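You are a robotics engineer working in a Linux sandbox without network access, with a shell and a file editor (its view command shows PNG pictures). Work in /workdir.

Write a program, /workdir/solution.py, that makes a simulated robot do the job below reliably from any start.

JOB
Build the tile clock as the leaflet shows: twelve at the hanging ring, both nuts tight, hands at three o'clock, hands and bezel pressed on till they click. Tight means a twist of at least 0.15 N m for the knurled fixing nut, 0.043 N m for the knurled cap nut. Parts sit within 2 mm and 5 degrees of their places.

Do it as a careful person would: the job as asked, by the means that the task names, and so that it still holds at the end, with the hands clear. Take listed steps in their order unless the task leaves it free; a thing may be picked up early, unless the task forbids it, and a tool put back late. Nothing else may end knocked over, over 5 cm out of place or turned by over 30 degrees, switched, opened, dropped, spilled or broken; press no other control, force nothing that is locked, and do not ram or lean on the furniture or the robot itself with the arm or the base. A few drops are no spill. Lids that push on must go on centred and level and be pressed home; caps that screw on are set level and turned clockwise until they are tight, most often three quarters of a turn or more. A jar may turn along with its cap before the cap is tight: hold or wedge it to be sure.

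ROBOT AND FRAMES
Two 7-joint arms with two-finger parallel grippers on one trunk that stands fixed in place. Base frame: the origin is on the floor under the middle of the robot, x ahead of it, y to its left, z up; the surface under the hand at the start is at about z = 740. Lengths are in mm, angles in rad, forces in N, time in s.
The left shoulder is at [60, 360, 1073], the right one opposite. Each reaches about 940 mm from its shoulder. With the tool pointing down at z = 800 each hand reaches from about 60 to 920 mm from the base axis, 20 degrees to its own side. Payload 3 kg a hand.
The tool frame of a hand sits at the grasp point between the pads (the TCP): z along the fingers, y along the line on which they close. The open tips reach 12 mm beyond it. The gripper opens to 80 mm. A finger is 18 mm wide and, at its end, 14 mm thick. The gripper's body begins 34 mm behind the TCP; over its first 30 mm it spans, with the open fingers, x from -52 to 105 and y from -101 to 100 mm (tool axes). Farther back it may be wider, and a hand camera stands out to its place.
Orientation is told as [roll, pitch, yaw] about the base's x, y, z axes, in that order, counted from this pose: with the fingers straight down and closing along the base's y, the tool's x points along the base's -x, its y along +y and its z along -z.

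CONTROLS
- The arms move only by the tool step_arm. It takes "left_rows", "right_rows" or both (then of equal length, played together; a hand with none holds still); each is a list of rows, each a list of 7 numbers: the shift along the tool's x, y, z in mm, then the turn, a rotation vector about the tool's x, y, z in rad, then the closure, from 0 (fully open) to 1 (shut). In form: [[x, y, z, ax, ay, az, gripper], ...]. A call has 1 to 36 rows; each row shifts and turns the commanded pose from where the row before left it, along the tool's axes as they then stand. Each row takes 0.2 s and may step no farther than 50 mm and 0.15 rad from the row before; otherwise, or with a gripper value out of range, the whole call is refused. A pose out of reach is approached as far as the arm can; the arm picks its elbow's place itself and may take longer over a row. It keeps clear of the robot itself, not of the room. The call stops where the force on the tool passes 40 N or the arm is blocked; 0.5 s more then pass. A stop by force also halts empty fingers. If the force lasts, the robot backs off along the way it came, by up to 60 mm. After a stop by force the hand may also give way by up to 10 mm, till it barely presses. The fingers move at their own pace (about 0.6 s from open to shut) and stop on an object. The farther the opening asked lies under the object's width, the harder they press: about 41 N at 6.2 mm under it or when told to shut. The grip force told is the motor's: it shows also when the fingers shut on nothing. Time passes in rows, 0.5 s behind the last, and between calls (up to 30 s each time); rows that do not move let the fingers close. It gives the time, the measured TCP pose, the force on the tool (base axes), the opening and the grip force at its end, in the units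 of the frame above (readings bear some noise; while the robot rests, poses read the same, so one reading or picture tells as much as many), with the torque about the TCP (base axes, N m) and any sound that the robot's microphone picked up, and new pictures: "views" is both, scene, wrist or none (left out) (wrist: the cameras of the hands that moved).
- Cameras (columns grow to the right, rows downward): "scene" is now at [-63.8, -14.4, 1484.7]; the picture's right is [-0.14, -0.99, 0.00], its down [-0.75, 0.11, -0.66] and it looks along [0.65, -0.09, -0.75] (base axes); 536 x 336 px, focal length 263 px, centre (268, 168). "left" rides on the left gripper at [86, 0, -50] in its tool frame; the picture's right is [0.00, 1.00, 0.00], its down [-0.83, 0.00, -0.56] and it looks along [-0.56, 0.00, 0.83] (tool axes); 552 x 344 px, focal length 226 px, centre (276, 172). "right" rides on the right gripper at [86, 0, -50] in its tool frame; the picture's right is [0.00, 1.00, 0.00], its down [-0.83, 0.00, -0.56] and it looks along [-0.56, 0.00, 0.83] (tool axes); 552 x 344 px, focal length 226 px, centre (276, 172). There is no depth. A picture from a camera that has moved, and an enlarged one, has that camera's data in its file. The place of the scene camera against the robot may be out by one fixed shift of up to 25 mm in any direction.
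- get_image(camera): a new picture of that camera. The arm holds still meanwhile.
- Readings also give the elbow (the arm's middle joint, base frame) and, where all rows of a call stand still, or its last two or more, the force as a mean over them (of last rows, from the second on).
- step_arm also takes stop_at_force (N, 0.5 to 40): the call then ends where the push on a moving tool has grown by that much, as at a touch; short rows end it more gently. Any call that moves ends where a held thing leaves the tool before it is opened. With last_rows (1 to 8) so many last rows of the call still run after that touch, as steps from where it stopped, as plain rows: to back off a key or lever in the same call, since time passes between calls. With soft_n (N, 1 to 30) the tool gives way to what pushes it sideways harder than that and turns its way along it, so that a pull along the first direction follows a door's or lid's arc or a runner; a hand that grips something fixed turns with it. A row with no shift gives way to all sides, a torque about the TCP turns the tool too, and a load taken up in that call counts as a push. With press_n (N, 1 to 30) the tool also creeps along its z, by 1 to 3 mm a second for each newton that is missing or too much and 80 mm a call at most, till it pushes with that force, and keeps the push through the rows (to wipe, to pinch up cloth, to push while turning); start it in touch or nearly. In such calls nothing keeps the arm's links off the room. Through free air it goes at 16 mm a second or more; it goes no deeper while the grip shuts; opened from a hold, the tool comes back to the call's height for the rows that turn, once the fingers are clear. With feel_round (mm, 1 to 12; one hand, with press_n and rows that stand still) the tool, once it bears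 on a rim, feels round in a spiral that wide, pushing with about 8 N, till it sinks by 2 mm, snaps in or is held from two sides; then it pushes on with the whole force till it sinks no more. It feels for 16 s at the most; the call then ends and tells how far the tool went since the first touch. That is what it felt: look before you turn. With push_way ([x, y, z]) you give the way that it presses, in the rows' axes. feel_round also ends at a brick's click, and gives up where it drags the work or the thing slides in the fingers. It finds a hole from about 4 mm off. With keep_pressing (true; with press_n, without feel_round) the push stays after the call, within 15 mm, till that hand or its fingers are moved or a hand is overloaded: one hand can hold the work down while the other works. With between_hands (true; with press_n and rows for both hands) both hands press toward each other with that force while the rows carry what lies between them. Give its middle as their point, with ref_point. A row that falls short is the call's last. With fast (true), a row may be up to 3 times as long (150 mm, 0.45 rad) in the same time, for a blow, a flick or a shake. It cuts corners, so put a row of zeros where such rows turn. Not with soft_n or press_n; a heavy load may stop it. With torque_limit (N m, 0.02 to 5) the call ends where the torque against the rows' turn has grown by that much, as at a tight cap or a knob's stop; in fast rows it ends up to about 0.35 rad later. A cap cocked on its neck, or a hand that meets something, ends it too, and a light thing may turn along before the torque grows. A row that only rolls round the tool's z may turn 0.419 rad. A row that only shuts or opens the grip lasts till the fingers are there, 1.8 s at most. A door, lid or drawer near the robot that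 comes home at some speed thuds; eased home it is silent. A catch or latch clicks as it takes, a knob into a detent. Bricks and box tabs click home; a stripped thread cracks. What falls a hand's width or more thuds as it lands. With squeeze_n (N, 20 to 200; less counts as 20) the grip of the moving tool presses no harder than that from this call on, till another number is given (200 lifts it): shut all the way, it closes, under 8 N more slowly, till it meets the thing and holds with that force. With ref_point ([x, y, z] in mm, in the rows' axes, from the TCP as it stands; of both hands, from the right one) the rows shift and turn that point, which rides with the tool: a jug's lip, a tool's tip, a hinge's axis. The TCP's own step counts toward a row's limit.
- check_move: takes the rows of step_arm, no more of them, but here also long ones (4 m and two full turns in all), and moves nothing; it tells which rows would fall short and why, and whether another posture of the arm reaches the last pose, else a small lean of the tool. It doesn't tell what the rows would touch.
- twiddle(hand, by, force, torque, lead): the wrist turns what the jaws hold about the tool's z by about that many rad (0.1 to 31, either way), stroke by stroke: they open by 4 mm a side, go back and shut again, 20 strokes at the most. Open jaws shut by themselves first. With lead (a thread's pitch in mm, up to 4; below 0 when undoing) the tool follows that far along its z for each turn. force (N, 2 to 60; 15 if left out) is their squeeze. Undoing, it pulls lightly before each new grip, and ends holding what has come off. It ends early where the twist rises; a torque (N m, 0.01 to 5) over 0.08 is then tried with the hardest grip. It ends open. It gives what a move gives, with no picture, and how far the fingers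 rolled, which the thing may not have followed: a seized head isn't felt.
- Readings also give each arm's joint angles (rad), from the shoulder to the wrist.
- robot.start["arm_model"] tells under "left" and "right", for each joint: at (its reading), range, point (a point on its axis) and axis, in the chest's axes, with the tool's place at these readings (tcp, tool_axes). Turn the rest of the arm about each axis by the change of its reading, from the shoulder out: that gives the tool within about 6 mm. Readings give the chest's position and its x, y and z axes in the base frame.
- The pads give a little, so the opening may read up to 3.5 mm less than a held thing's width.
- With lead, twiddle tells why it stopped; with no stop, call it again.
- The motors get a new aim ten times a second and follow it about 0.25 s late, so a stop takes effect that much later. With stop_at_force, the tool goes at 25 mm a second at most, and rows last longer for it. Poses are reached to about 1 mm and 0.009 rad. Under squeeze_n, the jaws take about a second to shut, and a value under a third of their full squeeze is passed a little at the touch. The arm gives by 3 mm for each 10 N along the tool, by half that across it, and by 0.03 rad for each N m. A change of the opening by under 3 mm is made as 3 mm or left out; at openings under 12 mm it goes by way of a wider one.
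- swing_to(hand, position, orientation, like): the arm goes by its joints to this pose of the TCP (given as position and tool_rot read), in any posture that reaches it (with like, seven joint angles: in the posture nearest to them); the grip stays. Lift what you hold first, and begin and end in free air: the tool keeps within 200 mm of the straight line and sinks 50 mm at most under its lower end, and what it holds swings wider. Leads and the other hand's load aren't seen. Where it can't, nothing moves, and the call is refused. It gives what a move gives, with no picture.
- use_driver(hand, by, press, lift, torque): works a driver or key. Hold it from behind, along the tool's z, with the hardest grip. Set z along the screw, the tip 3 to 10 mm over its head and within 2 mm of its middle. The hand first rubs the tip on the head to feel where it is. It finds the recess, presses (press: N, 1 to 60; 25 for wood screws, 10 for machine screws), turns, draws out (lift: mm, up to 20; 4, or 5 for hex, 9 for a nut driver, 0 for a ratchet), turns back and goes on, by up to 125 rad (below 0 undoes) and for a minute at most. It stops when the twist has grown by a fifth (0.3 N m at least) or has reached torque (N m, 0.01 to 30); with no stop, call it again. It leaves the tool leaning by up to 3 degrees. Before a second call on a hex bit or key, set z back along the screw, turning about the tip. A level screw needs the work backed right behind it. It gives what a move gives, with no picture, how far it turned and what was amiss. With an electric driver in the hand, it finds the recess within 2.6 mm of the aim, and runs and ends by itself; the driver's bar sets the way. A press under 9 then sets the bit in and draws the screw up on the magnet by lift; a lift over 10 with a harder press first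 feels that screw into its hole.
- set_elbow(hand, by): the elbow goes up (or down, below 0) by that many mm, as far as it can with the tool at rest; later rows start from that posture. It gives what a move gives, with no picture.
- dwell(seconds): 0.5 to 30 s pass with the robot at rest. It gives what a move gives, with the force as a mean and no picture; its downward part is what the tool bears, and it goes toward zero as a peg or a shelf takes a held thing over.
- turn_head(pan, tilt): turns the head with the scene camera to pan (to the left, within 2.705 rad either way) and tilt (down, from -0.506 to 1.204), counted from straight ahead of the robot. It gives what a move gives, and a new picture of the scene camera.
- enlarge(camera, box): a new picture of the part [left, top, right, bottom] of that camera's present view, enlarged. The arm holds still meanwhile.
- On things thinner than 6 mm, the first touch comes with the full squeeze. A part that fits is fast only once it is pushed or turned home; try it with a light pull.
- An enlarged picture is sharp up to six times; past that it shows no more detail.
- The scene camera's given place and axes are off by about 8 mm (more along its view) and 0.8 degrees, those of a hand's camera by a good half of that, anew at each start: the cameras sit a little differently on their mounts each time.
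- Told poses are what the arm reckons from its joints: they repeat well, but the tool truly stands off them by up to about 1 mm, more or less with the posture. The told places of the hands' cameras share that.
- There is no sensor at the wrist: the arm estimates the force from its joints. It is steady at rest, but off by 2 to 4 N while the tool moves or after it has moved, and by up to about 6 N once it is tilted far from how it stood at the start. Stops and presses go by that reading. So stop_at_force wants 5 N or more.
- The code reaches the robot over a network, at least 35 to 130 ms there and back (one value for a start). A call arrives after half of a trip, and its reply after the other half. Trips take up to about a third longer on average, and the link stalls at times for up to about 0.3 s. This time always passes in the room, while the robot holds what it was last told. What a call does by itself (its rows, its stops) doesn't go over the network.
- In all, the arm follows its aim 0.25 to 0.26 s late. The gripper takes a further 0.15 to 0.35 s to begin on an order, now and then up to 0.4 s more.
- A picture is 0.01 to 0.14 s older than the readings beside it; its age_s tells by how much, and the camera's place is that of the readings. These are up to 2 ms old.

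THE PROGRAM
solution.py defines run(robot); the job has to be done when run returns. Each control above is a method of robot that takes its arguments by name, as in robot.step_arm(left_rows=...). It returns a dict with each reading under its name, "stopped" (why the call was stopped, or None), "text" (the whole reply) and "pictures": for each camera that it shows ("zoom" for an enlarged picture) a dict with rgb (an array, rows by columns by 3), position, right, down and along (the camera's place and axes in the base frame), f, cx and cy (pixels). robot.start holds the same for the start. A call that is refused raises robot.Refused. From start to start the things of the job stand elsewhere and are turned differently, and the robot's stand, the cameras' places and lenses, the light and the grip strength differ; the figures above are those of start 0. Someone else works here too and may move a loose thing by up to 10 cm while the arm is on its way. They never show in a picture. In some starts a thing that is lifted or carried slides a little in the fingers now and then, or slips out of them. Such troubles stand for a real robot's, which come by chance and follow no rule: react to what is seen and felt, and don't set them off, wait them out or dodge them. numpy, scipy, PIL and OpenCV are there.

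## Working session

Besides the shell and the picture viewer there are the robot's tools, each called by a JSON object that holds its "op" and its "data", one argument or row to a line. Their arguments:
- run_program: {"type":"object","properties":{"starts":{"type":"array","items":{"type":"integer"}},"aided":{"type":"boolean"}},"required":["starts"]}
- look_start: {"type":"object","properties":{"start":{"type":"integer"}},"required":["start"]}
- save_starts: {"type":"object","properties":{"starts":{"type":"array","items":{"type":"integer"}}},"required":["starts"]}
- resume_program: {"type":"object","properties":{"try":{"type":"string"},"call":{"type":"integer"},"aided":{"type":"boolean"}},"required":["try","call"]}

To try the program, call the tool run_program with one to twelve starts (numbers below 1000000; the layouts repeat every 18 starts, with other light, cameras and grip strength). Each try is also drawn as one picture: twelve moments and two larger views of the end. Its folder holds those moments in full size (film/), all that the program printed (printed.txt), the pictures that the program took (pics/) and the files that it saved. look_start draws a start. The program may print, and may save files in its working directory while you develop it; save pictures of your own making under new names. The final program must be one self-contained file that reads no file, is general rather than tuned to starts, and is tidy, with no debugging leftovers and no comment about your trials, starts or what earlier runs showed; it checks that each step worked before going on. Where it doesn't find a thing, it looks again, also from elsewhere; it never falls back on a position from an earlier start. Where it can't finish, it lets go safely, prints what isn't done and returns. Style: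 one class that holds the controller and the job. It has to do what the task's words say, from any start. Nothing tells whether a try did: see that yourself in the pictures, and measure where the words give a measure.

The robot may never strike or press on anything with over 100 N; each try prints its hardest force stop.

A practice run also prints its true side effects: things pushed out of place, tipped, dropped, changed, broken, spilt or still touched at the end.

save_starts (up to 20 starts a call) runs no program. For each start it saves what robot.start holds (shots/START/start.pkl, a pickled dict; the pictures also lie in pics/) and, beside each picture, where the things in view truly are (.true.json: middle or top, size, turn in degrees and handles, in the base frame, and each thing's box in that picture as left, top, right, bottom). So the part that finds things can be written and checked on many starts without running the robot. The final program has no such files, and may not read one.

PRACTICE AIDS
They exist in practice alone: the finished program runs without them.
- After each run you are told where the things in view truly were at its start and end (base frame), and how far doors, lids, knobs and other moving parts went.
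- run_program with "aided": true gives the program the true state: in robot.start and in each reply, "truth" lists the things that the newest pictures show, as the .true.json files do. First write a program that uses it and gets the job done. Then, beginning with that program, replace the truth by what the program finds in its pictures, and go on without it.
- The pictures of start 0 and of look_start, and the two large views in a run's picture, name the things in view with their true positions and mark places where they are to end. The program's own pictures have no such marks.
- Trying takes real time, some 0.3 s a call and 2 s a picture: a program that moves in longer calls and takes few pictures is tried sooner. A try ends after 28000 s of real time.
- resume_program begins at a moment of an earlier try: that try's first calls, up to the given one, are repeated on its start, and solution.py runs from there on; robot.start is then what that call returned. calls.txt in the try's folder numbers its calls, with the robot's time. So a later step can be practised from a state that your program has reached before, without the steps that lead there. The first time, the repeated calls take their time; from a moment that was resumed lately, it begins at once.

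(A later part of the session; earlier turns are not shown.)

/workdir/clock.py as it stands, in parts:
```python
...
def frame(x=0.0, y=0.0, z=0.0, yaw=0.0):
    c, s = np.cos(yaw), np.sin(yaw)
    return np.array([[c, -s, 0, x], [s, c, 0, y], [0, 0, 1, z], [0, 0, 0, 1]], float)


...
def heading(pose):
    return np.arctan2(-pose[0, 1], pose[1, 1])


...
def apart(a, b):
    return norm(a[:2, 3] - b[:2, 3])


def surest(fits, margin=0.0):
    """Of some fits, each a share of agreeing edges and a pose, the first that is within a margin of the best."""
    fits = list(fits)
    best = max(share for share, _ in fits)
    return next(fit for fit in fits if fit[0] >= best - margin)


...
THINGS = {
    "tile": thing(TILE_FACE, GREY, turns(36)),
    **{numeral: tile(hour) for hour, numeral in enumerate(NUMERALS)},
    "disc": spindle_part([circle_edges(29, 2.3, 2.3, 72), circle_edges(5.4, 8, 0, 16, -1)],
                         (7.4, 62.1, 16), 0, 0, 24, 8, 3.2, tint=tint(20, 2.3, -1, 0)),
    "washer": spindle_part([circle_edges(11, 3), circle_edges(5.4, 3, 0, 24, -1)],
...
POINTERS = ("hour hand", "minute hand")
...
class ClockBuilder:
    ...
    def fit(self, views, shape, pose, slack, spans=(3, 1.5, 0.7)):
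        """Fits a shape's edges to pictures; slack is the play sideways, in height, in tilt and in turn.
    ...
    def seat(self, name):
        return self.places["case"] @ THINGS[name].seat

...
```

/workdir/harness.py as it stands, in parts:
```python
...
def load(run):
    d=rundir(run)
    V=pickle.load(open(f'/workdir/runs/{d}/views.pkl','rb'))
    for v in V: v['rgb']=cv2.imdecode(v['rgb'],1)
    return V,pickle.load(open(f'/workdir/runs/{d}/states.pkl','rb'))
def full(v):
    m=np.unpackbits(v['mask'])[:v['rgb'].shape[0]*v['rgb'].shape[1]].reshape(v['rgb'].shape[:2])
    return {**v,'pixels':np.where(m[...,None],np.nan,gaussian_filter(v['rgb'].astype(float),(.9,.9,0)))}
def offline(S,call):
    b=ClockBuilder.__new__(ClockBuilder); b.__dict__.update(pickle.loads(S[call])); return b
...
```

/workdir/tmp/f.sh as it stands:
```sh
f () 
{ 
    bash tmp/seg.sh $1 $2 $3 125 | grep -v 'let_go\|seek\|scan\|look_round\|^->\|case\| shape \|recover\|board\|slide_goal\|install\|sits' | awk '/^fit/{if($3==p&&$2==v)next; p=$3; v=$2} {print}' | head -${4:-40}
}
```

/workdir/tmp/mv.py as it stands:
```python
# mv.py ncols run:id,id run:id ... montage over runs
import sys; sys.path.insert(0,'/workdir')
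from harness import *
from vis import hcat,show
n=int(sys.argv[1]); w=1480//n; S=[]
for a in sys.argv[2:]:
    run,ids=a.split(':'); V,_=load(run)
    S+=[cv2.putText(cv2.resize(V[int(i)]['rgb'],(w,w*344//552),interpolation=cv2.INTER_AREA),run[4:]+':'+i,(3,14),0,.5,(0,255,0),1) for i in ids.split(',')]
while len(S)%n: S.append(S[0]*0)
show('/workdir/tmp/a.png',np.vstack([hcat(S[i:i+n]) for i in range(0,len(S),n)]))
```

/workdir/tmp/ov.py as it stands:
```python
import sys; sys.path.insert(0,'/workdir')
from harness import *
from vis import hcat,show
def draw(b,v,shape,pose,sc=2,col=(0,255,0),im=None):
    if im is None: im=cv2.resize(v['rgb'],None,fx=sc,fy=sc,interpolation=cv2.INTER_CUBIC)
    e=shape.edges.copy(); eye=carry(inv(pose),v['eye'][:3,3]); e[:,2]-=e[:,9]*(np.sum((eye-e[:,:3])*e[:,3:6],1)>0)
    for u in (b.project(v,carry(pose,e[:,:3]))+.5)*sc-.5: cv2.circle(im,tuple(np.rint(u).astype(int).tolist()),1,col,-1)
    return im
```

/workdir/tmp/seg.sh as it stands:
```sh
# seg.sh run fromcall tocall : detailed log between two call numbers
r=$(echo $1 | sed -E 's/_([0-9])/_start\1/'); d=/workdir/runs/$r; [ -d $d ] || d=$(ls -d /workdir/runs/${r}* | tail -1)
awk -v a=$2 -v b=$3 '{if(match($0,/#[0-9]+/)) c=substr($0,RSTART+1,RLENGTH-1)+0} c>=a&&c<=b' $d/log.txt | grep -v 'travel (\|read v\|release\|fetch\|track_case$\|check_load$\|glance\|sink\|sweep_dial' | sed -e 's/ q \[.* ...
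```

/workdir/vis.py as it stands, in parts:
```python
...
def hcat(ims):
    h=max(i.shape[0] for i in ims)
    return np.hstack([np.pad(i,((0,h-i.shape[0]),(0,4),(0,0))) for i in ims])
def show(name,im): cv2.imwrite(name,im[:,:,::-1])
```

View /workdir/tmp/a.png

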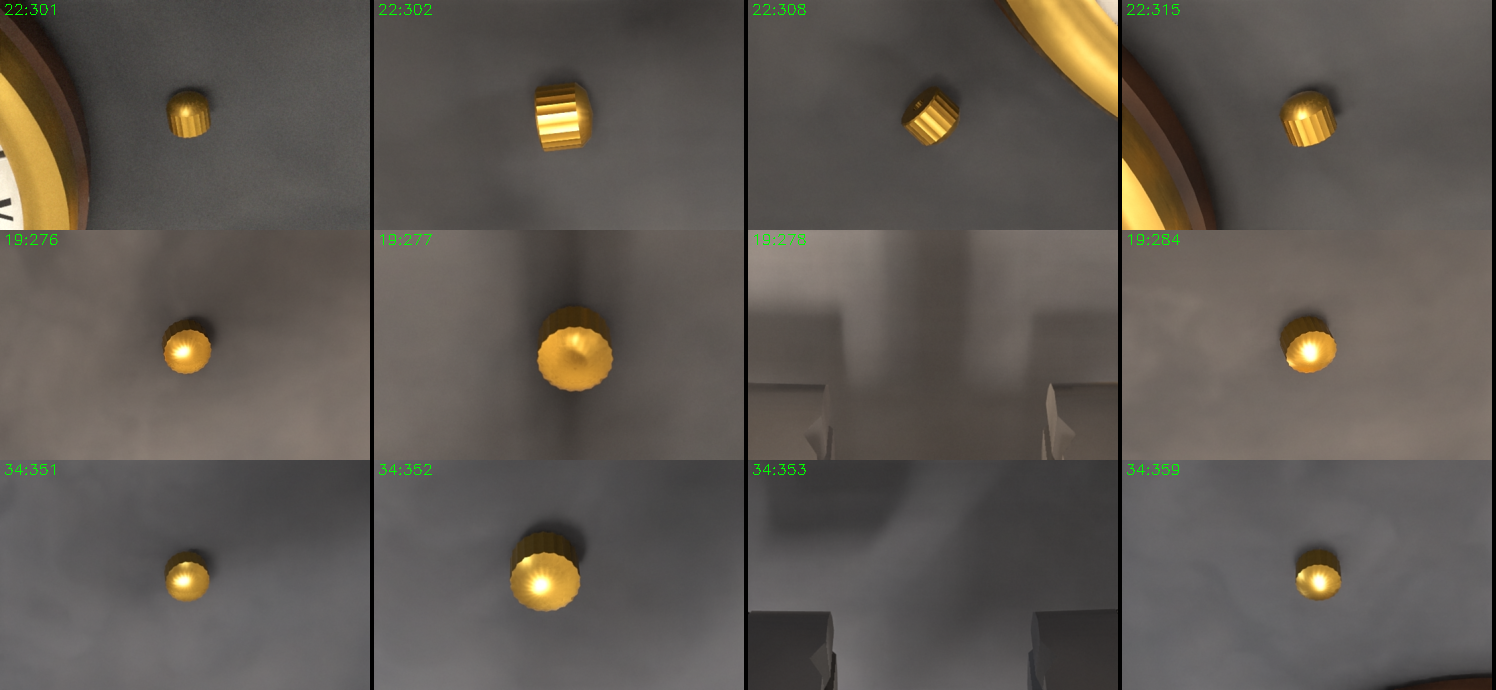

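```bash
cd /workdir; . tmp/f.sh; grep -h 'INJECT hour' runs/051_start18/log.txt; f 051_18 950 1075 42; echo; grep -h 'INJECT fix' runs/051_start20/log.txt; f 051_20 790 912 36
```

```text
    INJECT hour hand (477.0 -20.0 808.2|-86.8|-0.0 0.2)
#955 t1322 r1735 L offer (0.0 0.0 20.0|-90.0|0.0 0.0)
#955 t1322 r1735 L convey (465.6 -58.4 797.0|-95.1|0.3 0.1)
INJECT hour hand (477.0 -20.0 808.2|-86.8|-0.0 0.2)
!! convey the held thing left the tool (injected) (476.4 -20.0 822.2|-86.7|0.2 0.2) [0.332, 0.494, 0.391, 2.154, -0.36, 0.555
hour hand: the held thing left the tool (injected)
fit [v261] disc 0.83 (464.6 -59.1 763.3|0.0|-0.1 0.2)
#980 t1358 r1775 L recognise hour hand (507.6 15.8 739.3|-80.0|0.0 0.0) True
fit [v263] hour hand 0.70 (498.7 22.2 759.2|-77.4|2.4 1.2)
fit [v263] minute hand 0.50 (494.3 25.3 768.0|-76.3|3.8 3.7)
identify v263 hour hand
plan inf left (0.0 0.0 12.7|-0.0|0.0 0.0)
#981 t1358 r1776 L bring hour hand
#981 t1358 r1777 L slide hour hand (466.1 -3.1 767.9|-76.6|0.0 0.0)
!! slide no hand gets at the hour hand (450.9 37.5 950.4|-39.5|0.1 -0.1) [0.541, 0.051, 0.15, 2.349, -0.014, 0.742, 0.01] 
hour hand: no hand gets at the hour hand
fit [v267] disc 0.76 (465.3 -58.9 764.0|0.0|-0.1 0.1)
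#1003 t1388 r1807 L recognise hour hand (483.5 18.0 754.3|-72.0|0.0 0.0) True
fit [v269] hour hand 0.86 (487.6 23.3 768.4|-74.1|3.9 3.4)
fit [v269] minute hand 0.46 (487.4 23.5 768.3|-74.3|3.9 3.7)
identify v269 hour hand
plan inf left (0.0 0.0 12.7|-0.0|0.0 0.0)
#1004 t1388 r1809 L bring hour hand
#1004 t1388 r1809 L slide hour hand (472.3 -13.7 768.4|-74.1|0.0 0.0)
!! slide no hand gets at the hour hand (507.9 44.9 909.9|-123.5|-0.0 0.2) [0.616, 0.23, -0.002, 2.225, -0.005, 0.688, -1.539]
hour hand: no hand gets at the hour hand
fit [v273] disc 0.84 (465.6 -59.4 763.3|-0.0|0.1 0.2)
#1027 t1420 r1840 L recognise hour hand (492.4 29.3 769.3|-80.0|0.0 0.0) True
fit [v275] hour hand 0.82 (491.7 27.7 773.7|-77.5|2.2 3.0)
fit [v275] minute hand 0.50 (491.7 27.8 773.7|-77.8|2.1 3.0)
identify v275 hour hand
plan 0.80 right (0.0 0.0 12.7|180.0|0.0 0.0)
#1031 t1426 r1846 R pick hour hand (0.0 0.0 12.7|180.0|0.0 0.0)
fit [v276] hour hand 0.84 (488.7 28.8 773.8|-75.8|2.3 2.9)
fit [v276] minute hand 0.58 (488.8 28.7 774.0|-76.0|2.3 2.9)
identify v276 hour hand
lower (488.4 28.1 802.5|104.2|-2.3 -2.9) -> 1.20
fit [v276 v277] hour hand 0.51 (488.8 28.8 774.0|-75.7|2.3 3.0)
lower (489.0 26.2 788.9|103.8|-2.7 -4.0) -> -0.17
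settle (489.3 26.0 788.7|104.0|-2.6 -3.9) err [ 0.34 -0.18 -0.17]
!! pick the fingers do not get hold of the hour hand (487.3 26.2 788.8|104.1|-2.4 -3.9) [0.649, 0.546, 0.077, 2.152, 0.007, 0
hour hand: the fingers do not get hold of the hour hand
fit [v281] disc 0.83 (464.7 -59.0 763.3|0.0|-0.0 0.1)

    INJECT fixing nut (635.2 -28.7 802.5|-89.5|0.3 0.2)
fit [v227] disc 0.84 (622.8 -66.5 763.7|0.0|-0.1 0.1)
#812 t1075 r1202 R recognise fixing nut (655.5 21.4 755.1|-0.0|0.0 0.0) True
fit [v229] fixing nut 0.92 (651.1 18.3 764.7|-0.0|-0.4 -0.6)
identify v229 fixing nut
plan inf left (0.0 0.0 13.0|-0.0|0.0 0.0)
#813 t1075 r1203 R bring fixing nut
#813 t1075 r1204 R slide fixing nut (616.7 -64.9 764.7|-0.0|0.0 0.0)
!! slide no hand gets at the fixing nut (606.2 -24.0 949.7|31.6|0.2 -0.0) [0.508, 0.408, 0.047, 1.833, -0.019, 0.902, 0.012] 
fixing nut: no hand gets at the fixing nut
fit [v233] disc 0.89 (623.3 -66.1 764.0|-0.0|-0.0 -0.0)
#839 t1110 r1239 L recognise fixing nut (645.1 6.3 755.6|-0.0|0.0 0.0) True
fit [v235] fixing nut 0.94 (647.9 13.1 768.0|-0.0|0.3 0.5)
identify v235 fixing nut
plan inf left (0.0 0.0 13.0|-0.0|0.0 0.0)
#840 t1110 r1240 L bring fixing nut
#840 t1110 r1241 L slide fixing nut (682.3 -70.0 768.0|-0.0|0.0 0.0)
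fit [v236] fixing nut 0.38 (646.9 12.6 767.9|-0.0|0.3 0.5)
identify v236 fixing nut
#850 stop (651.6 23.7 790.6|67.4|0.1 -8.7) F [1.0, -2.8, 4.0] w 0.00 | None 
lower (651.7 24.2 784.3|67.5|-0.0 -8.6) -> 6.26
fit [v237] fixing nut 0.25 (681.7 -72.1 768.0|-0.0|-0.0 -0.0)
fixing nut: the fixing nut is not where it was
fit [v241] disc 0.88 (623.6 -66.0 763.8|-0.0|0.1 0.1)
#877 t1165 r1300 R recognise fixing nut (665.5 -25.6 755.1|-0.0|0.0 0.0) True
fit [v243] fixing nut 0.93 (662.6 -24.2 767.6|-0.0|-0.6 -1.7)
identify v243 fixing nut
plan inf left (0.0 0.0 13.0|-0.0|0.0 0.0)
#878 t1165 r1300 R bring fixing nut
#878 t1165 r1302 R slide fixing nut (681.7 -70.4 767.6|-0.0|0.0 0.0)
fit [v244] fixing nut 0.85 (660.8 -21.7 767.9|-0.0|-0.5 -1.6)
identify v244 fixing nut
#882 stop (662.3 -14.5 791.0|89.9|-0.0 -8.7) F [0.9, -2.5, 2.1] w 0.00 | None 
lower (660.8 -14.6 784.1|90.0|-0.0 -8.6) -> 6.90
fit [v245] fixing nut 0.32 (681.1 -69.6 768.0|-0.0|-0.5 -1.6)
fixing nut: the fixing nut is not where it was
fit [v249] disc 0.83 (623.7 -65.7 763.8|0.0|-0.1 0.1)
```

```bash
cd /workdir; python3 tmp/mv.py 4 051_18:262,263,269,277 051_20:228,229,236,244
```

```text
(no output)
```

View /workdir/tmp/a.png

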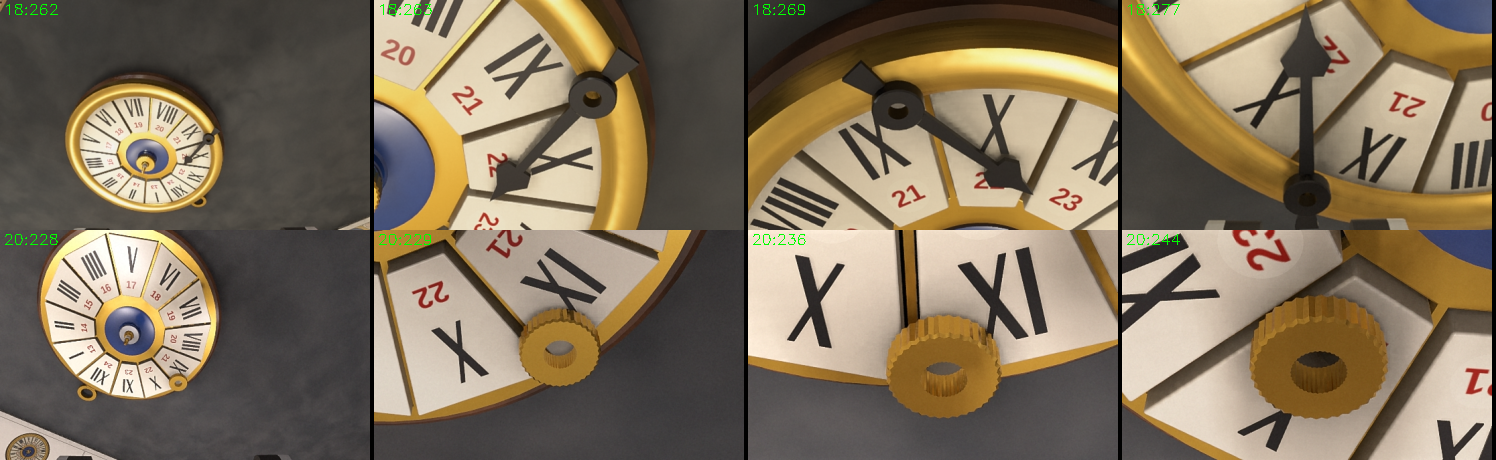

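```bash
cd /workdir; . tmp/f.sh; bash tmp/seg.sh 051_18 1033 1037 200 | tail -12 | cut -c1-200; grep -h 'INJECT V \|INJECT minute' runs/051_start30/log.txt; f 051_30 425 550 30; echo;  f 051_30 1090 1235 60
```

```text
fit [v276] hour hand 0.84 (488.7 28.8 773.8|-75.8|2.3 2.9)
fit [v276] hour hand 0.74 (488.6 28.8 773.7|-75.6|0.0 0.0)
fit [v276] hour hand 0.84 (488.8 28.7 774.0|-75.8|2.3 3.1)
fit [v276] minute hand 0.58 (488.8 28.7 774.0|-76.0|2.3 2.9)
identify v276 hour hand
lower (488.4 28.1 802.5|104.2|-2.3 -2.9) -> 1.20
fit [v276 v277] hour hand 0.51 (488.8 28.8 774.0|-75.7|2.3 3.0)
fit [v276 v277] hour hand 0.87 (489.3 27.2 776.2|-76.2|2.7 4.0)
lower (489.0 26.2 788.9|103.8|-2.7 -4.0) -> -0.17
settle (489.3 26.0 788.7|104.0|-2.6 -3.9) err [ 0.34 -0.18 -0.17]
!! pick the fingers do not get hold of the hour hand (487.3 26.2 788.8|104.1|-2.4 -3.9) [0.649, 0.546, 0.077, 2.152, 0.007, 0.377, -1.11] 
hour hand: the fingers do not get hold of the hour hand
    INJECT V (634.3 8.9 776.2|-147.5|0.4 -0.2)
    INJECT minute hand (713.3 138.7 780.6|-0.6|-0.1 -0.1)
#425 t553 r655 R offer (-56.3 -32.5 -4.0|-150.0|0.0 0.0)
#425 t553 r655 R convey (634.5 7.3 776.2|122.8|0.4 0.6)
INJECT V (634.3 8.9 776.2|-147.5|0.4 -0.2)
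!! convey the held thing left the tool (injected) (634.6 8.8 792.8|122.7|0.6 0.9) [0.227, 0.846, 0.401, 1.618, -0.454, 0.782,
V: the held thing left the tool (injected)
#449 t591 r696 R recognise tile (654.4 -65.4 739.8|170.0|0.0 0.0) True
fit [v135] tile 0.79 (653.3 -67.7 749.3|168.0|2.9 13.2)
identify v135 None
#450 t591 r697 R recognise tile (699.4 -32.4 784.8|50.0|0.0 0.0) True
fit [v136] tile 0.58 (698.1 -31.1 786.6|48.0|-0.1 0.2)
identify v136 None
#451 t591 r698 R recognise tile (651.4 -32.4 784.8|130.0|0.0 0.0) True
fit [v137] tile 0.58 (651.2 -33.0 784.6|137.3|0.9 1.0)
identify v137 None
#452 t591 r698 R recognise tile (726.4 -11.4 784.8|80.0|0.0 0.0) True
fit [v138] tile 0.60 (730.7 -7.0 780.5|75.7|-2.0 2.6)
identify v138 None
#455 t595 r703 R recognise tile (648.4 -65.4 739.8|170.0|0.0 0.0) True
fit [v140] tile 0.68 (651.1 -68.3 749.7|171.7|1.7 1.5)
identify v140 V
plan 7.85 right (0.0 7.0 17.0|-90.0|0.0 0.0)
#456 t595 r704 R pick V (0.0 7.0 17.0|-90.0|0.0 0.0)
fit [v141] V 0.37 (651.6 -67.3 749.7|178.3|1.9 1.3)
V: the V is not where it was
#478 t625 r734 R recognise tile (654.1 -71.3 754.8|180.0|0.0 0.0) True
fit [v145] tile 0.72 (653.7 -69.7 758.2|174.9|-11.8 -0.3)
identify v145 V
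plan 1.68 right (0.0 0.0 17.0|-90.0|0.0 0.0)
#479 t625 r734 R pick V (0.0 0.0 17.0|-90.0|0.0 0.0)
fit [v146] V 0.47 (653.0 -71.5 758.1|177.9|-11.8 0.4)

fit [v299] disc 0.72 (688.9 40.2 763.4|-0.0|0.1 0.1)
#1107 t1597 r2044 L recognise minute hand (688.9 137.1 739.7|-156.0|0.0 0.0) True
fit [v301] minute hand 0.34 (690.2 137.4 739.5|-157.3|2.4 -0.3)
fit [v301] hour hand 0.33 (684.0 136.3 736.6|-154.6|0.6 -1.2)
fit [v301] minute hand 0.35 (684.5 136.3 736.8|-154.5|0.6 -1.3)
identify v301 minute hand
#1108 t1597 r2047 L recognise minute hand (781.3 72.3 784.7|-104.0|0.0 0.0) True
fit [v302] minute hand 0.34 (782.0 69.9 783.7|-103.4|-4.0 1.7)
fit [v302] hour hand 0.43 (782.1 65.3 779.5|-102.2|-2.1 1.9)
fit [v302] minute hand 0.41 (782.1 64.7 779.8|-101.6|-2.1 2.0)
identify v302 hour hand
#1109 t1597 r2048 L recognise minute hand (711.7 134.7 784.7|-40.0|0.0 0.0) True
fit [v303] minute hand 0.34 (713.4 135.3 782.7|-41.4|0.4 -2.1)
fit [v303] hour hand 0.33 (713.7 135.1 783.0|-41.3|0.4 -2.3)
fit [v303] minute hand 0.34 (713.3 135.5 782.8|-41.6|0.4 -2.3)
identify v303 minute hand
#1110 t1597 r2049 L recognise minute hand (696.1 135.9 769.7|-164.0|0.0 0.0) True
fit [v304] minute hand 0.37 (695.5 136.8 770.6|-162.5|1.0 1.8)
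fit [v304] hour hand 0.30 (701.2 147.5 767.9|-163.6|0.4 0.9)
fit [v304] minute hand 0.36 (701.3 147.4 768.0|-164.2|0.4 0.9)
identify v304 minute hand
#1113 t1604 r2056 L recognise minute hand (724.9 181.5 739.7|-0.0|0.0 0.0) True
fit [v306] minute hand 0.86 (725.4 180.4 734.0|-0.5|-0.1 -4.1)
fit [v306] hour hand 0.49 (725.2 180.5 733.6|-0.5|-0.1 -4.0)
fit [v306] minute hand 0.84 (725.4 180.4 734.0|-0.5|-0.1 -4.1)
identify v306 minute hand
plan inf left (0.0 0.0 12.7|-0.0|0.0 0.0)
#1114 t1604 r2058 L bring minute hand
#1114 t1604 r2059 L slide minute hand (725.4 230.4 739.7|-0.5|0.0 0.0)
fit [v307] minute hand 0.67 (725.9 182.7 739.7|-1.7|0.0 -0.1)
fit [v307] hour hand 0.43 (725.6 182.8 739.1|-2.3|0.1 -0.1)
fit [v307] minute hand 0.66 (725.9 182.7 739.7|-1.6|-0.0 -0.2)
identify v307 minute hand
#1118 stop (726.2 181.5 756.9|-91.4|-0.1 -0.1) F [0.3, -0.7, 2.6] w 0.00 | None 
lower (725.9 182.7 752.7|-91.7|0.0 0.0) -> 4.23
#1120 step_arm {} (726.3 197.7 757.1|-91.5|-0.1 -0.2) F [-0.3, -2.3, -0.6] w 10.00 | row 6 (left hand): the force on the tool
!! slide stopped in row 6 (left hand): the force on the tool passed its limit at 40 N (the readings are from after the stop);
minute hand: stopped in row 6 (left hand): the force on the tool passed its limit at 40 N (the readings are from after the st
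fit [v311] disc 0.82 (689.0 40.8 763.2|0.0|0.1 -0.1)
#1137 t1635 r2096 L recognise minute hand (725.4 189.6 739.7|-0.0|0.0 0.0) True
fit [v313] minute hand 0.75 (725.6 188.6 733.9|-0.6|2.1 -1.4)
fit [v313] hour hand 0.48 (725.5 188.5 733.5|-0.3|2.2 -1.4)
fit [v313] minute hand 0.74 (725.6 188.5 733.8|-0.6|2.2 -1.4)
identify v313 minute hand
plan inf left (0.0 0.0 12.7|-0.0|0.0 0.0)
#1138 t1635 r2099 L bring minute hand
#1138 t1635 r2100 L slide minute hand (725.6 228.6 739.7|-0.6|0.0 0.0)
fit [v314] minute hand 0.70 (726.1 191.9 739.6|-0.8|0.0 -0.0)
fit [v314] hour hand 0.37 (725.8 192.1 739.1|-1.4|0.1 -0.1)
fit [v314] minute hand 0.69 (726.1 191.9 739.6|-0.7|0.0 -0.2)
identify v314 minute hand
#1142 stop (726.0 193.1 757.1|-90.8|-0.1 -0.0) F [0.8, -1.4, 1.4] w 0.00 | None 
lower (726.1 191.9 752.6|-90.8|0.0 0.0) -> 4.49
#1144 step_arm {} (726.6 216.6 756.9|-90.7|-0.1 -0.3) F [0.1, -2.3, 0.0] w 0.00 | row 8 (left hand): the force on the tool pa
!! slide stopped in row 8 (left hand): the force on the tool passed its limit at 40 N (the readings are from after the stop);
minute hand: stopped in row 8 (left hand): the force on the tool passed its limit at 40 N (the readings are from after the st
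fit [v318] disc 0.83 (689.1 41.9 763.6|-0.0|-0.0 -0.0)
#1160 t1671 r2141 L recognise minute hand (728.0 204.6 739.7|-0.0|0.0 0.0) True
fit [v320] minute hand 0.99 (727.8 205.2 738.8|-0.2|-0.6 -0.6)
fit [v320] hour hand 0.57 (727.8 205.3 738.5|-0.3|-0.6 -0.5)
```

```bash
cd /workdir; . tmp/f.sh; bash tmp/seg.sh 051_30 1160 1235 125 | grep -v 'let_go\|seek\|scan\|look_round\|^->\|case\| shape \|recover\|board\|slide_goal\|install\|hour hand\|identify\|recognise' | awk '/^fit/{if($3==p&&$2==v)next; p=$3; v=$2} {print}' | head -44; grep -n 'INJECT I ' runs/051_start27/log.txt;  grep -n 'INJECT VII ' runs/051_start33/log.txt;  for r in "27 I" "33 VII"; do set -- $r; awk -v p="INJECT $2 " 'index($0,p){f=1} f&&/recognise tile/{g=1} g&&/fit \[v/{print $2; g=0; if(++n>7) exit}' runs/051_start$1/log.txt | tr '\n' ' '; echo; done
```

```text
fit [v320] minute hand 0.99 (727.8 205.2 738.8|-0.2|-0.6 -0.6)
sits minute hand False (46.7 161.1 -49.7|-2.9|-0.6 -0.6)
plan inf left (0.0 0.0 12.7|-0.0|0.0 0.0)
#1161 t1671 r2143 L bring minute hand
lower (690.5 37.7 808.7|-64.9|0.0 -17.2) -> -0.03
#1168 step_arm {} (699.2 18.1 808.2|-64.8|-0.1 -17.1) F [0.5, 0.4, 0.3] w 0.00 | row 6 (left hand): the held thing left the t
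!! slide stopped in row 6 (left hand): the held thing left the tool; the commanded pose is now the measured one (699.2 18.1 8
minute hand: stopped in row 6 (left hand): the held thing left the tool; the commanded pose is now the measured one
fit [v325] disc 0.70 (692.5 38.1 763.3|0.0|-0.1 0.1)
fit [v327] minute hand 0.98 (728.4 204.3 738.1|-0.0|2.2 -0.4)
sits minute hand False (44.3 164.1 -49.6|-2.8|2.2 -0.4)
plan inf left (0.0 0.0 12.7|-0.0|0.0 0.0)
#1195 t1720 r2192 L bring minute hand
lower (691.7 37.4 806.7|-87.2|0.0 0.0) -> 0.45
fit [v329] disc 0.27 (673.3 -9.6 764.0|2.8|-0.1 -0.0)
fit [v331] minute hand 0.95 (728.4 204.5 738.5|-0.1|2.3 -0.4)
plan 1.76 left (0.0 0.0 12.7|-0.0|0.0 0.0)
#1210 t1743 r2224 L pick minute hand (0.0 0.0 12.7|-0.0|0.0 0.0)
fit [v332] minute hand 0.87 (728.9 204.5 738.8|-0.1|2.3 -0.5)
lower (728.9 204.5 767.5|-0.1|0.0 0.0) -> 0.41
fit [v332 v333] minute hand 0.63 (728.9 204.7 739.0|-0.1|2.3 -0.5)
lower (728.9 204.7 752.5|-0.1|0.0 0.0) -> -0.17
settle (728.6 205.2 752.1|-0.3|0.1 0.0) err [-0.27  0.48 -0.37]
held (0.3 0.0 -13.1|0.2|2.2 -0.5) w 13.80 30.80
#1221 t1760 r2240 L offer (0.0 0.0 25.0|0.0|0.0 0.0)
#1221 t1760 r2240 L convey (675.1 -1.1 801.6|3.1|-2.2 0.5)
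fit [v335] minute hand 0.94 (675.6 -0.3 810.2|2.8|-0.3 0.6)
held (0.3 0.3 -12.4|-0.1|2.1 -0.1) w 13.80 31.70
lower (675.1 -0.9 814.5|3.3|-2.1 0.1) -> -0.68
settle (675.5 -0.6 813.9|3.4|-1.9 0.1) err [ 0.43  0.3  -0.58]
#1228 stop (675.8 -1.0 802.7|3.4|-1.9 0.1) F [0.7, -0.8, 1.2] w 13.80 | None 
lower (675.5 -0.6 799.0|3.4|-1.9 0.1) -> 3.72
lower (675.8 -1.0 799.0|3.4|-1.9 0.1) -> 3.52
#1230 t1771 r2257 L confirm minute hand 1
#1230 t1771 r2257 L measure minute hand 0.40
fit [v337] minute hand 0.55 (675.3 -1.4 789.9|2.9|-0.0 0.0)
sits minute hand False (-0.0 0.1 2.9|-0.0|-0.1 -0.4)
!! confirm the minute hand does not sit right (675.6 -0.3 835.2|3.4|-1.9 0.1) [0.497, 0.787, 0.033, 1.522, 0.007, 0.817, 0.57
minute hand: the minute hand does not sit right
GAVE UP: minute hand
#1233 t1772 r2259 L withdraw
END calls 1238 views 338 real 2269 fitted 16
498:    INJECT I (708.7 -122.9 776.0|-23.7|-0.1 -0.0)
1046:    INJECT VII (644.3 -149.0 777.6|64.8|-0.6 -0.3)
[v84] [v85] [v86] [v87] [v89] [v90] [v91] [v92] 
[v168] [v169] [v170] [v171] [v173] [v174] [v175] [v176] 
```

```bash
cd /workdir; python3 tmp/mv.py 4 051_30:135,140,141,146,305,314,332,337 051_27:83,84,88,89 051_33:167,168,172,173
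```

```text
(no output)
```

View /workdir/tmp/a.png

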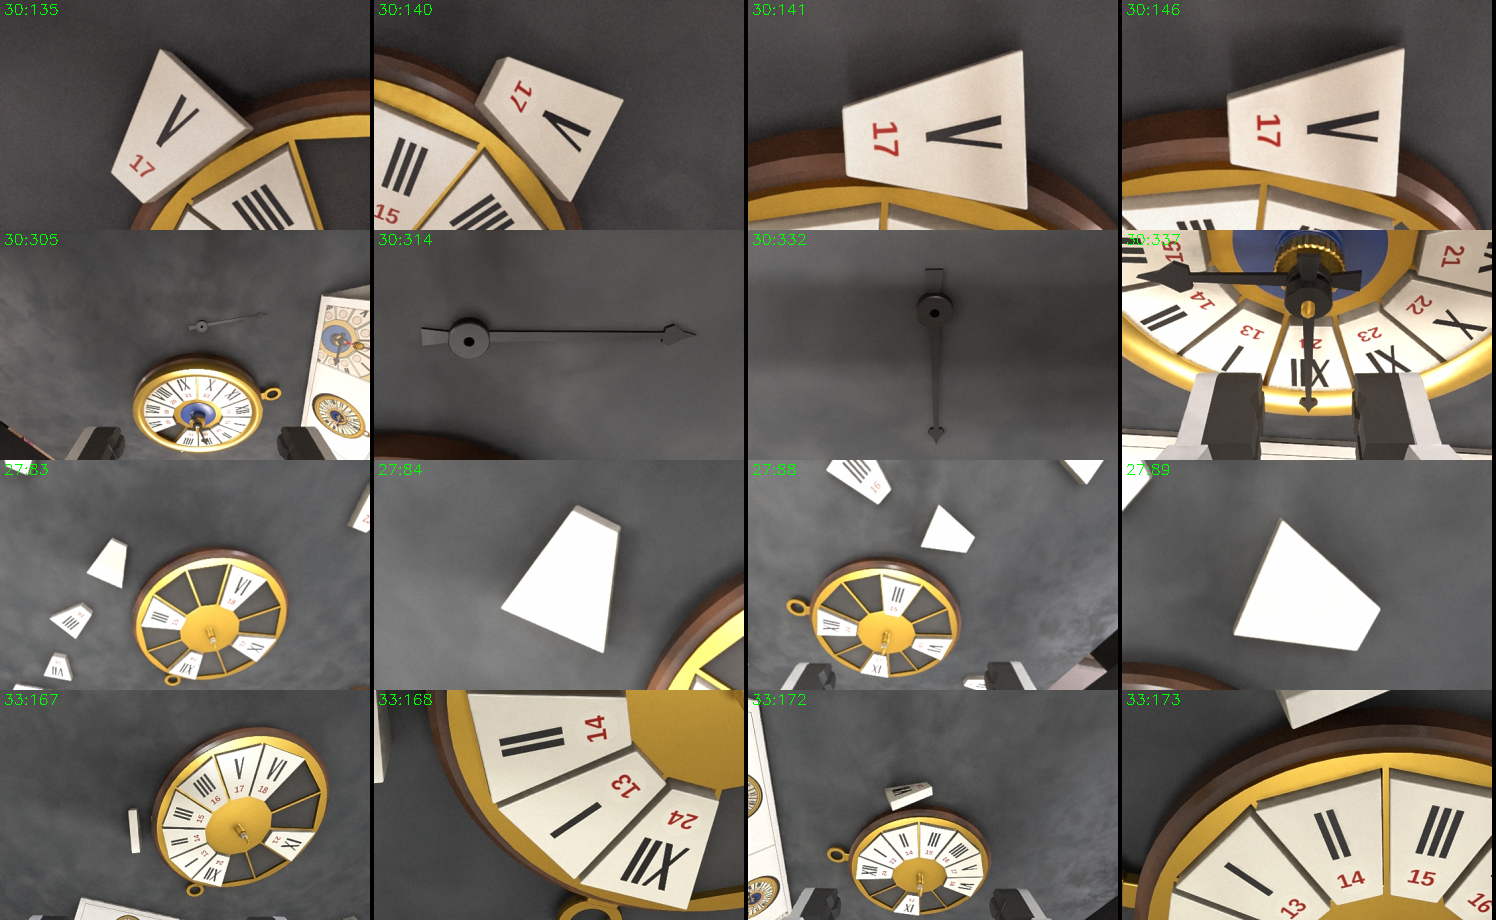

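```bash
cd /workdir; ls runs/051_start19 runs/051_start19/film | head -40; for d in runs/046* runs/051*; do echo -n "$(basename $d): "; grep -h 'sits \(hour\|minute\) hand True' $d/log.txt | sed 's/ *sits //; s/ hand True//' | tr '\n' ' '; echo; done | cut -c1-260
```

```text
runs/051_start19:
calls.txt
film
film.png
log.txt
pics
printed.txt
solution.py
states.pkl
views.pkl

runs/051_start19/film:
00_0s.png
01_53s.png
02_115s.png
03_181s.png
04_276s.png
05_442s.png
06_682s.png
07_841s.png
08_1056s.png
09_1314s.png
10_1704s.png
11_2012s.png
046_start10: hour (0.2 -0.1 1.6|-0.7|-0.0 0.0) hour (0.1 -0.4 -0.2|-0.7|0.0 -0.2) minute (0.0 0.4 2.6|-0.8|-0.0 -0.1) minute (-0.1 0.4 0.4|-0.5|-0.1 -0.2) 
046_start11: hour (0.3 -0.1 1.8|-0.3|-0.0 0.2) hour (0.2 0.0 0.1|-0.3|0.0 0.0) minute (0.1 0.1 2.2|-1.1|0.0 0.0) minute (0.1 -0.2 1.1|-0.4|0.0 0.0) 
046_start12: 
046_start13: hour (0.2 0.5 1.5|-0.8|-0.0 -0.2) hour (0.1 0.1 0.2|-0.9|-0.0 -0.3) minute (0.1 -0.2 1.3|-0.3|0.0 0.4) minute (0.0 0.6 1.0|1.1|-0.1 -0.1) 
046_start14: hour (0.1 -0.2 1.0|-0.1|0.0 -0.1) hour (0.2 -0.1 0.1|-0.3|-0.0 -0.3) minute (-0.2 -0.3 1.7|-0.2|0.0 -0.0) minute (-0.0 -0.2 0.3|-0.6|-0.0 -0.3) 
046_start15: 
046_start16: 
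046_start17: 
046_start2: 
046_start7: hour (0.2 -0.3 1.2|-0.1|0.1 -0.1) hour (0.1 -0.0 -0.1|-0.3|-0.0 -0.1) minute (-0.0 0.2 1.6|-1.5|0.1 0.0) minute (-0.0 -0.3 0.6|0.5|0.0 -0.2) 
046_start8: hour (0.3 -0.7 2.5|0.2|0.0 0.2) hour (0.2 -0.4 0.8|0.3|0.1 -0.1) minute (-0.2 0.2 1.2|-0.3|0.1 -0.1) minute (0.3 -0.2 1.0|-2.7|0.0 0.2) 
046_start9: hour (0.3 -0.4 1.9|-0.4|0.0 0.2) hour (0.1 -0.5 0.9|-0.6|0.0 -0.0) minute (-0.1 0.3 1.4|-2.6|0.0 0.3) minute (0.1 -0.1 0.1|-1.4|0.0 -0.1) 
051_start18: 
051_start19: hour (-0.1 -0.4 1.5|-0.1|0.0 0.1) hour (-0.1 -0.3 -0.5|0.2|0.1 -0.0) minute (-0.1 -0.3 1.6|0.6|0.0 0.3) minute (0.1 -0.3 0.8|0.5|-0.0 -0.3) 
051_start20: 
051_start21: 
051_start22: hour (0.2 -0.4 1.1|-0.1|0.1 0.0) hour (0.2 -0.2 0.5|-0.1|0.0 -0.2) minute (0.1 -0.0 1.5|0.1|0.0 0.3) minute (0.1 0.0 0.9|0.4|0.1 -0.2) 
051_start23: hour (-0.3 -0.1 1.6|1.4|0.0 0.0) hour (-0.3 -0.2 -1.0|1.1|-0.0 -0.0) minute (-0.1 -0.1 1.9|0.7|-0.0 -0.0) minute (0.1 0.0 0.7|1.1|0.0 -0.2) 
051_start24: 
051_start27: 
051_start30: hour (0.1 -0.2 0.8|-0.3|0.0 -0.1) hour (0.1 -0.1 -0.1|-0.1|0.0 -0.2) 
051_start33: hour (0.2 0.1 1.4|-0.1|-0.0 0.0) hour (0.0 -0.4 -0.1|-0.3|0.0 -0.2) minute (-0.0 0.2 1.1|-0.6|0.0 0.0) minute (0.1 0.3 0.4|0.6|-0.0 -0.2) 
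051_start34: hour (0.2 0.1 1.7|-0.1|-0.0 -0.1) hour (0.1 -0.0 -0.2|-0.2|0.0 -0.4) minute (0.0 0.1 1.2|-0.3|0.0 0.1) minute (0.1 -0.2 0.4|-0.1|0.0 -0.3) 
051_start35: hour (0.2 0.1 0.5|-0.2|-0.1 -0.2) hour (0.1 -0.1 0.1|-0.2|0.0 -0.1) minute (-0.1 -0.2 2.2|-0.8|0.0 0.3) minute (0.0 0.2 -0.2|1.1|-0.0 -0.1) 
```

```bash
cd /workdir; cat > tmp/fin.py <<'E'
# fin.py run-prefix: hands' angles in the last view of the case, and a montage
import sys,glob; sys.path.insert(0,'/workdir'); sys.path.insert(0,'/workdir/tmp')
from harness import *
from vis import hcat,show
from ov import draw
ims=[]
for d in sorted(sum([glob.glob('/workdir/runs/%s*'%p) for p in sys.argv[1:]],[])):
    V,S=load(os.path.basename(d)); b=offline(S,max(k for k in S if k!='lens'))
    if 'cap nut' not in b.fitted: continue
    v=full(V[-2]); out=[]
    for n in POINTERS:
        sh,p=surest(b.fit([v],THINGS[n],b.seat(n)@frame(yaw=t),(.3,.5,.005,.05),(2,1,.6)) for t in np.arange(-.2,.21,.05))
        out.append('%s %.2f %.1f'%(n[:4],sh,np.degrees(heading(inv(b.seat(n))@p))))
    print(os.path.basename(d),out)
    im=draw(b,v,THINGS['hour hand'],b.seat('hour hand'),1); ims.append(cv2.resize(draw(b,v,THINGS['minute hand'],b.seat('minute hand'),1,im=im),(492,307),interpolation=cv2.INTER_AREA))
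ims=ims[-6:]
while len(ims)%3: ims.append(ims[0]*0)
show('/workdir/tmp/a.png',np.vstack([hcat(ims[i:i+3]) for i in range(0,len(ims),3)]))
E
python3 tmp/fin.py 046 051
```

```text
046_start10 ['hour 0.63 -0.7', 'minu 0.60 -0.3']
046_start11 ['hour 0.71 -0.3', 'minu 0.65 -0.8']
046_start13 ['hour 0.63 -1.9', 'minu 0.48 0.7']
046_start14 ['hour 0.59 -0.1', 'minu 0.34 -10.9']
046_start7 ['hour 0.70 -0.3', 'minu 0.68 0.2']
046_start8 ['hour 0.67 -0.0', 'minu 0.62 -11.0']
046_start9 ['hour 0.69 -0.6', 'minu 0.74 -1.7']
051_start19 ['hour 0.50 -7.3', 'minu 0.54 0.8']
051_start23 ['hour 0.67 1.3', 'minu 0.62 1.0']
051_start33 ['hour 0.60 -0.2', 'minu 0.66 0.6']
051_start34 ['hour 0.58 -0.0', 'minu 0.69 -0.0']
051_start35 ['hour 0.69 -0.2', 'minu 0.63 1.0']
```

View /workdir/tmp/a.png

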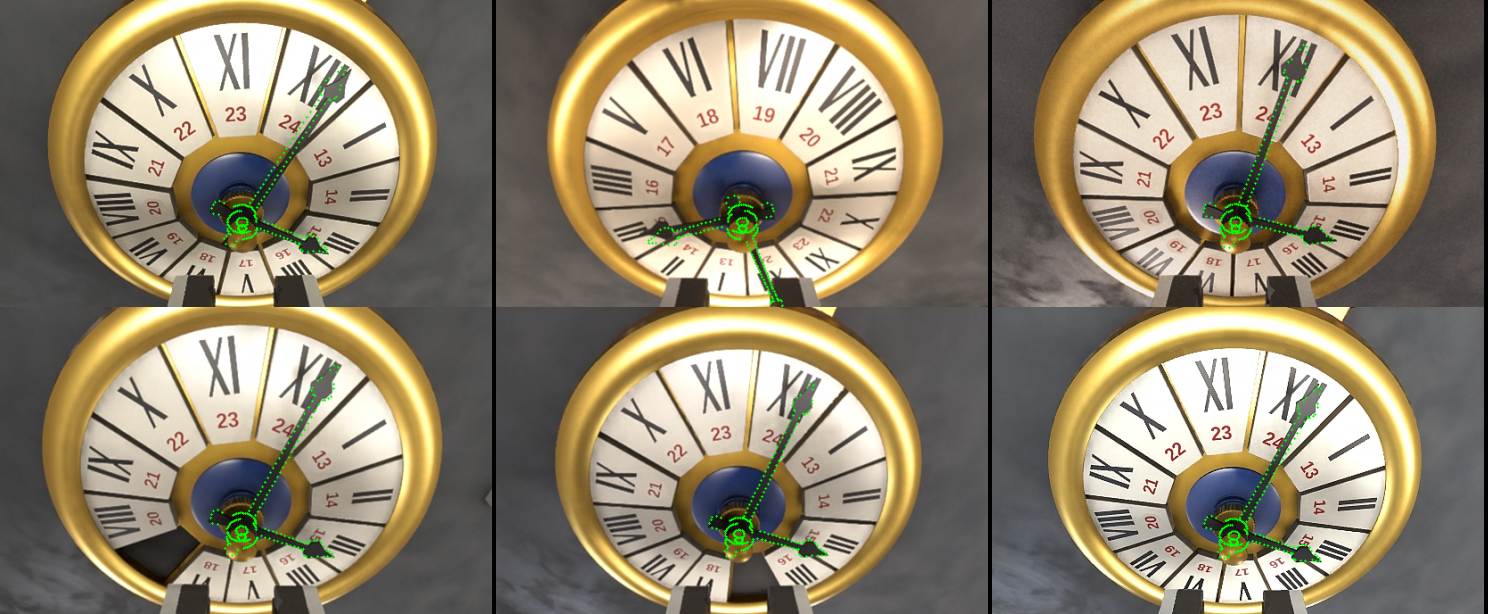

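```bash
cd /workdir; cat > tmp/k.py <<'E'
import sys,glob; sys.path.insert(0,'/workdir'); sys.path.insert(0,'/workdir/tmp')
from harness import *
from vis import hcat,show
from ov import draw
ims=[]
for run in sys.argv[1:]:
    V,S=load(run); print(run)
    for v in V:
        b=offline(S,v['call'])
        if 'hour hand' not in b.fitted or apart(v['tool'],b.places['case'])>30: continue
        v=full(v); out=[]
        for n in POINTERS:
            sh,p=surest(b.fit([v],THINGS[n],b.seat(n)@frame(yaw=t),(.3,.5,.005,.05),(2,1,.6)) for t in np.arange(-.25,.26,.05))
            out.append('%s %.2f %.1f'%(n[:4],sh,np.degrees(heading(inv(b.seat(n))@p))))
        print('  v',v['id'],'#',v['call'],b.load,len(b.fitted),'f%.0f'%v['f'],out,'case %.1f'%np.degrees(heading(b.places['case'])))
    v=full(V[-2]);im=draw(b,v,THINGS['hour hand'],b.seat('hour hand'),1); ims.append(cv2.resize(draw(b,v,THINGS['minute hand'],b.seat('minute hand'),1,im=im),(492,307),interpolation=cv2.INTER_AREA))
show('/workdir/tmp/a.png',hcat(ims))
E
python3 tmp/k.py 046_8 046_14 051_19
```

```text
046_8
  v 174 # 651 None 17 f641 ['hour 0.82 0.4', 'minu 0.35 -14.3'] case 1.1
  v 177 # 665 minute hand 17 f272 ['hour 0.81 0.6', 'minu 0.33 -4.0'] case 1.3
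  v 178 # 666 minute hand 17 f588 ['hour 0.76 0.5', 'minu 0.30 4.2'] case 1.3
  v 179 # 672 minute hand 17 f591 ['hour 0.82 0.1', 'minu 0.57 -11.8'] case 1.3
  v 180 # 675 minute hand 17 f270 ['hour 0.86 0.4', 'minu 0.47 12.3'] case 1.5
  v 181 # 676 minute hand 17 f589 ['hour 0.84 0.5', 'minu 0.54 12.5'] case 1.5
  v 182 # 683 minute hand 17 f591 ['hour 0.81 0.0', 'minu 0.36 10.3'] case 1.5
  v 183 # 687 None 17 f294 ['hour 0.55 0.2', 'minu 0.53 -12.5'] case 1.4
  v 184 # 688 None 17 f571 ['hour 0.54 -0.2', 'minu 0.57 -12.4'] case 1.4
  v 185 # 701 None 17 f293 ['hour 0.60 0.4', 'minu 0.77 -9.7'] case 1.3
  v 186 # 702 None 18 f558 ['hour 0.58 0.4', 'minu 0.86 -10.6'] case 1.3
  v 189 # 715 cap nut 18 f275 ['hour 0.40 2.2', 'minu 0.74 -10.8'] case 1.0
  v 190 # 716 cap nut 18 f1353 ['hour 0.43 8.4', 'minu 0.13 -11.5'] case 1.0
  v 191 # 721 cap nut 18 f1353 ['hour 0.43 -5.5', 'minu 0.23 14.3'] case 1.0
  v 192 # 725 None 18 f296 ['hour 0.59 -0.1', 'minu 0.62 -11.1'] case 1.1
  v 193 # 726 None 18 f1353 ['hour 0.44 -15.1', 'minu 0.42 -13.7'] case 1.1
  v 194 # 765 None 18 f292 ['hour 0.67 -0.0', 'minu 0.62 -11.0'] case 1.1
  v 195 # 766 None 19 f1353 ['hour 0.57 0.1', 'minu 0.58 -6.3'] case 1.1
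046_14
  v 239 # 869 None 17 f676 ['hour 0.85 -0.3', 'minu 0.53 -13.1'] case 4.7
  v 242 # 882 minute hand 17 f270 ['hour 0.80 -0.2', 'minu 0.49 -17.1'] case 4.4
  v 243 # 883 minute hand 17 f619 ['hour 0.81 -0.0', 'minu 0.46 14.5'] case 4.4
  v 244 # 888 minute hand 17 f624 ['hour 0.78 -0.1', 'minu 0.34 -1.9'] case 4.4
  v 245 # 891 minute hand 17 f269 ['hour 0.82 -0.0', 'minu 0.44 11.3'] case 4.4
  v 246 # 892 minute hand 17 f628 ['hour 0.79 -0.2', 'minu 0.47 15.0'] case 4.4
  v 247 # 896 minute hand 17 f629 ['hour 0.82 -0.3', 'minu 0.51 8.7'] case 4.4
  v 248 # 899 minute hand 17 f270 ['hour 0.86 0.1', 'minu 0.45 8.6'] case 4.5
  v 249 # 900 minute hand 17 f635 ['hour 0.88 -0.1', 'minu 0.53 -3.3'] case 4.5
  v 250 # 906 minute hand 17 f636 ['hour 0.61 -0.5', 'minu 0.45 -11.0'] case 4.5
  v 251 # 910 None 17 f292 ['hour 0.53 0.1', 'minu 0.54 13.7'] case 4.4
  v 252 # 911 None 17 f612 ['hour 0.54 -0.2', 'minu 0.45 7.9'] case 4.4
  v 253 # 923 None 17 f290 ['hour 0.58 -0.1', 'minu 0.53 -4.3'] case 4.4
  v 254 # 924 None 18 f598 ['hour 0.66 -0.3', 'minu 0.68 -10.0'] case 4.4
  v 257 # 939 cap nut 18 f273 ['hour 0.49 0.1', 'minu 0.43 14.7'] case 4.7
  v 258 # 940 cap nut 18 f1353 ['hour 0.62 9.3', 'minu 0.49 -16.5'] case 4.7
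  v 259 # 949 None 18 f291 ['hour 0.62 -0.1', 'minu 0.40 -10.8'] case 4.7
  v 260 # 950 None 18 f1352 ['hour 0.61 -0.4', 'minu 0.45 -12.6'] case 4.7
  v 261 # 983 None 18 f288 ['hour 0.59 -0.1', 'minu 0.35 15.0'] case 4.6
  v 262 # 984 None 19 f1353 ['hour 0.58 -0.4', 'minu 0.53 -4.7'] case 4.6
051_19
  v 251 # 995 None 17 f497 ['hour 0.95 -7.4', 'minu 0.37 -9.6'] case 6.7
  v 262 # 1052 minute hand 17 f274 ['hour 0.82 -7.3', 'minu 0.38 -6.5'] case 6.7
  v 263 # 1053 minute hand 17 f610 ['hour 0.74 -7.0', 'minu 0.36 10.4'] case 6.7
  v 264 # 1058 minute hand 17 f616 ['hour 0.57 -7.6', 'minu 0.32 -9.5'] case 6.7
  v 265 # 1062 None 17 f294 ['hour 0.51 -7.2', 'minu 0.65 0.9'] case 6.7
  v 266 # 1063 None 17 f594 ['hour 0.53 -7.5', 'minu 0.69 0.6'] case 6.7
  v 267 # 1073 None 17 f293 ['hour 0.59 -7.1', 'minu 0.81 0.7'] case 6.7
  v 268 # 1074 None 18 f594 ['hour 0.56 -7.3', 'minu 0.89 0.5'] case 6.7
  v 281 # 1140 None 18 f226 ['hour 0.56 -6.6', 'minu 0.44 0.6'] case 6.8
  v 282 # 1141 None 18 f324 ['hour 0.63 -7.5', 'minu 0.58 0.8'] case 6.8
  v 287 # 1166 cap nut 18 f275 ['hour 0.67 -7.4', 'minu 0.62 0.5'] case 6.8
  v 288 # 1167 cap nut 18 f1353 ['hour 0.16 -5.2', 'minu 0.49 -10.6'] case 6.8
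  v 289 # 1173 None 18 f292 ['hour 0.72 -7.7', 'minu 0.48 0.8'] case 6.8
  v 290 # 1174 None 18 f1353 ['hour 0.43 -7.6', 'minu 0.47 1.5'] case 6.8
  v 291 # 1215 None 18 f294 ['hour 0.50 -7.3', 'minu 0.54 0.8'] case 6.8
  v 292 # 1216 None 19 f1353 ['hour 0.51 -7.2', 'minu 0.61 -0.1'] case 6.8
```

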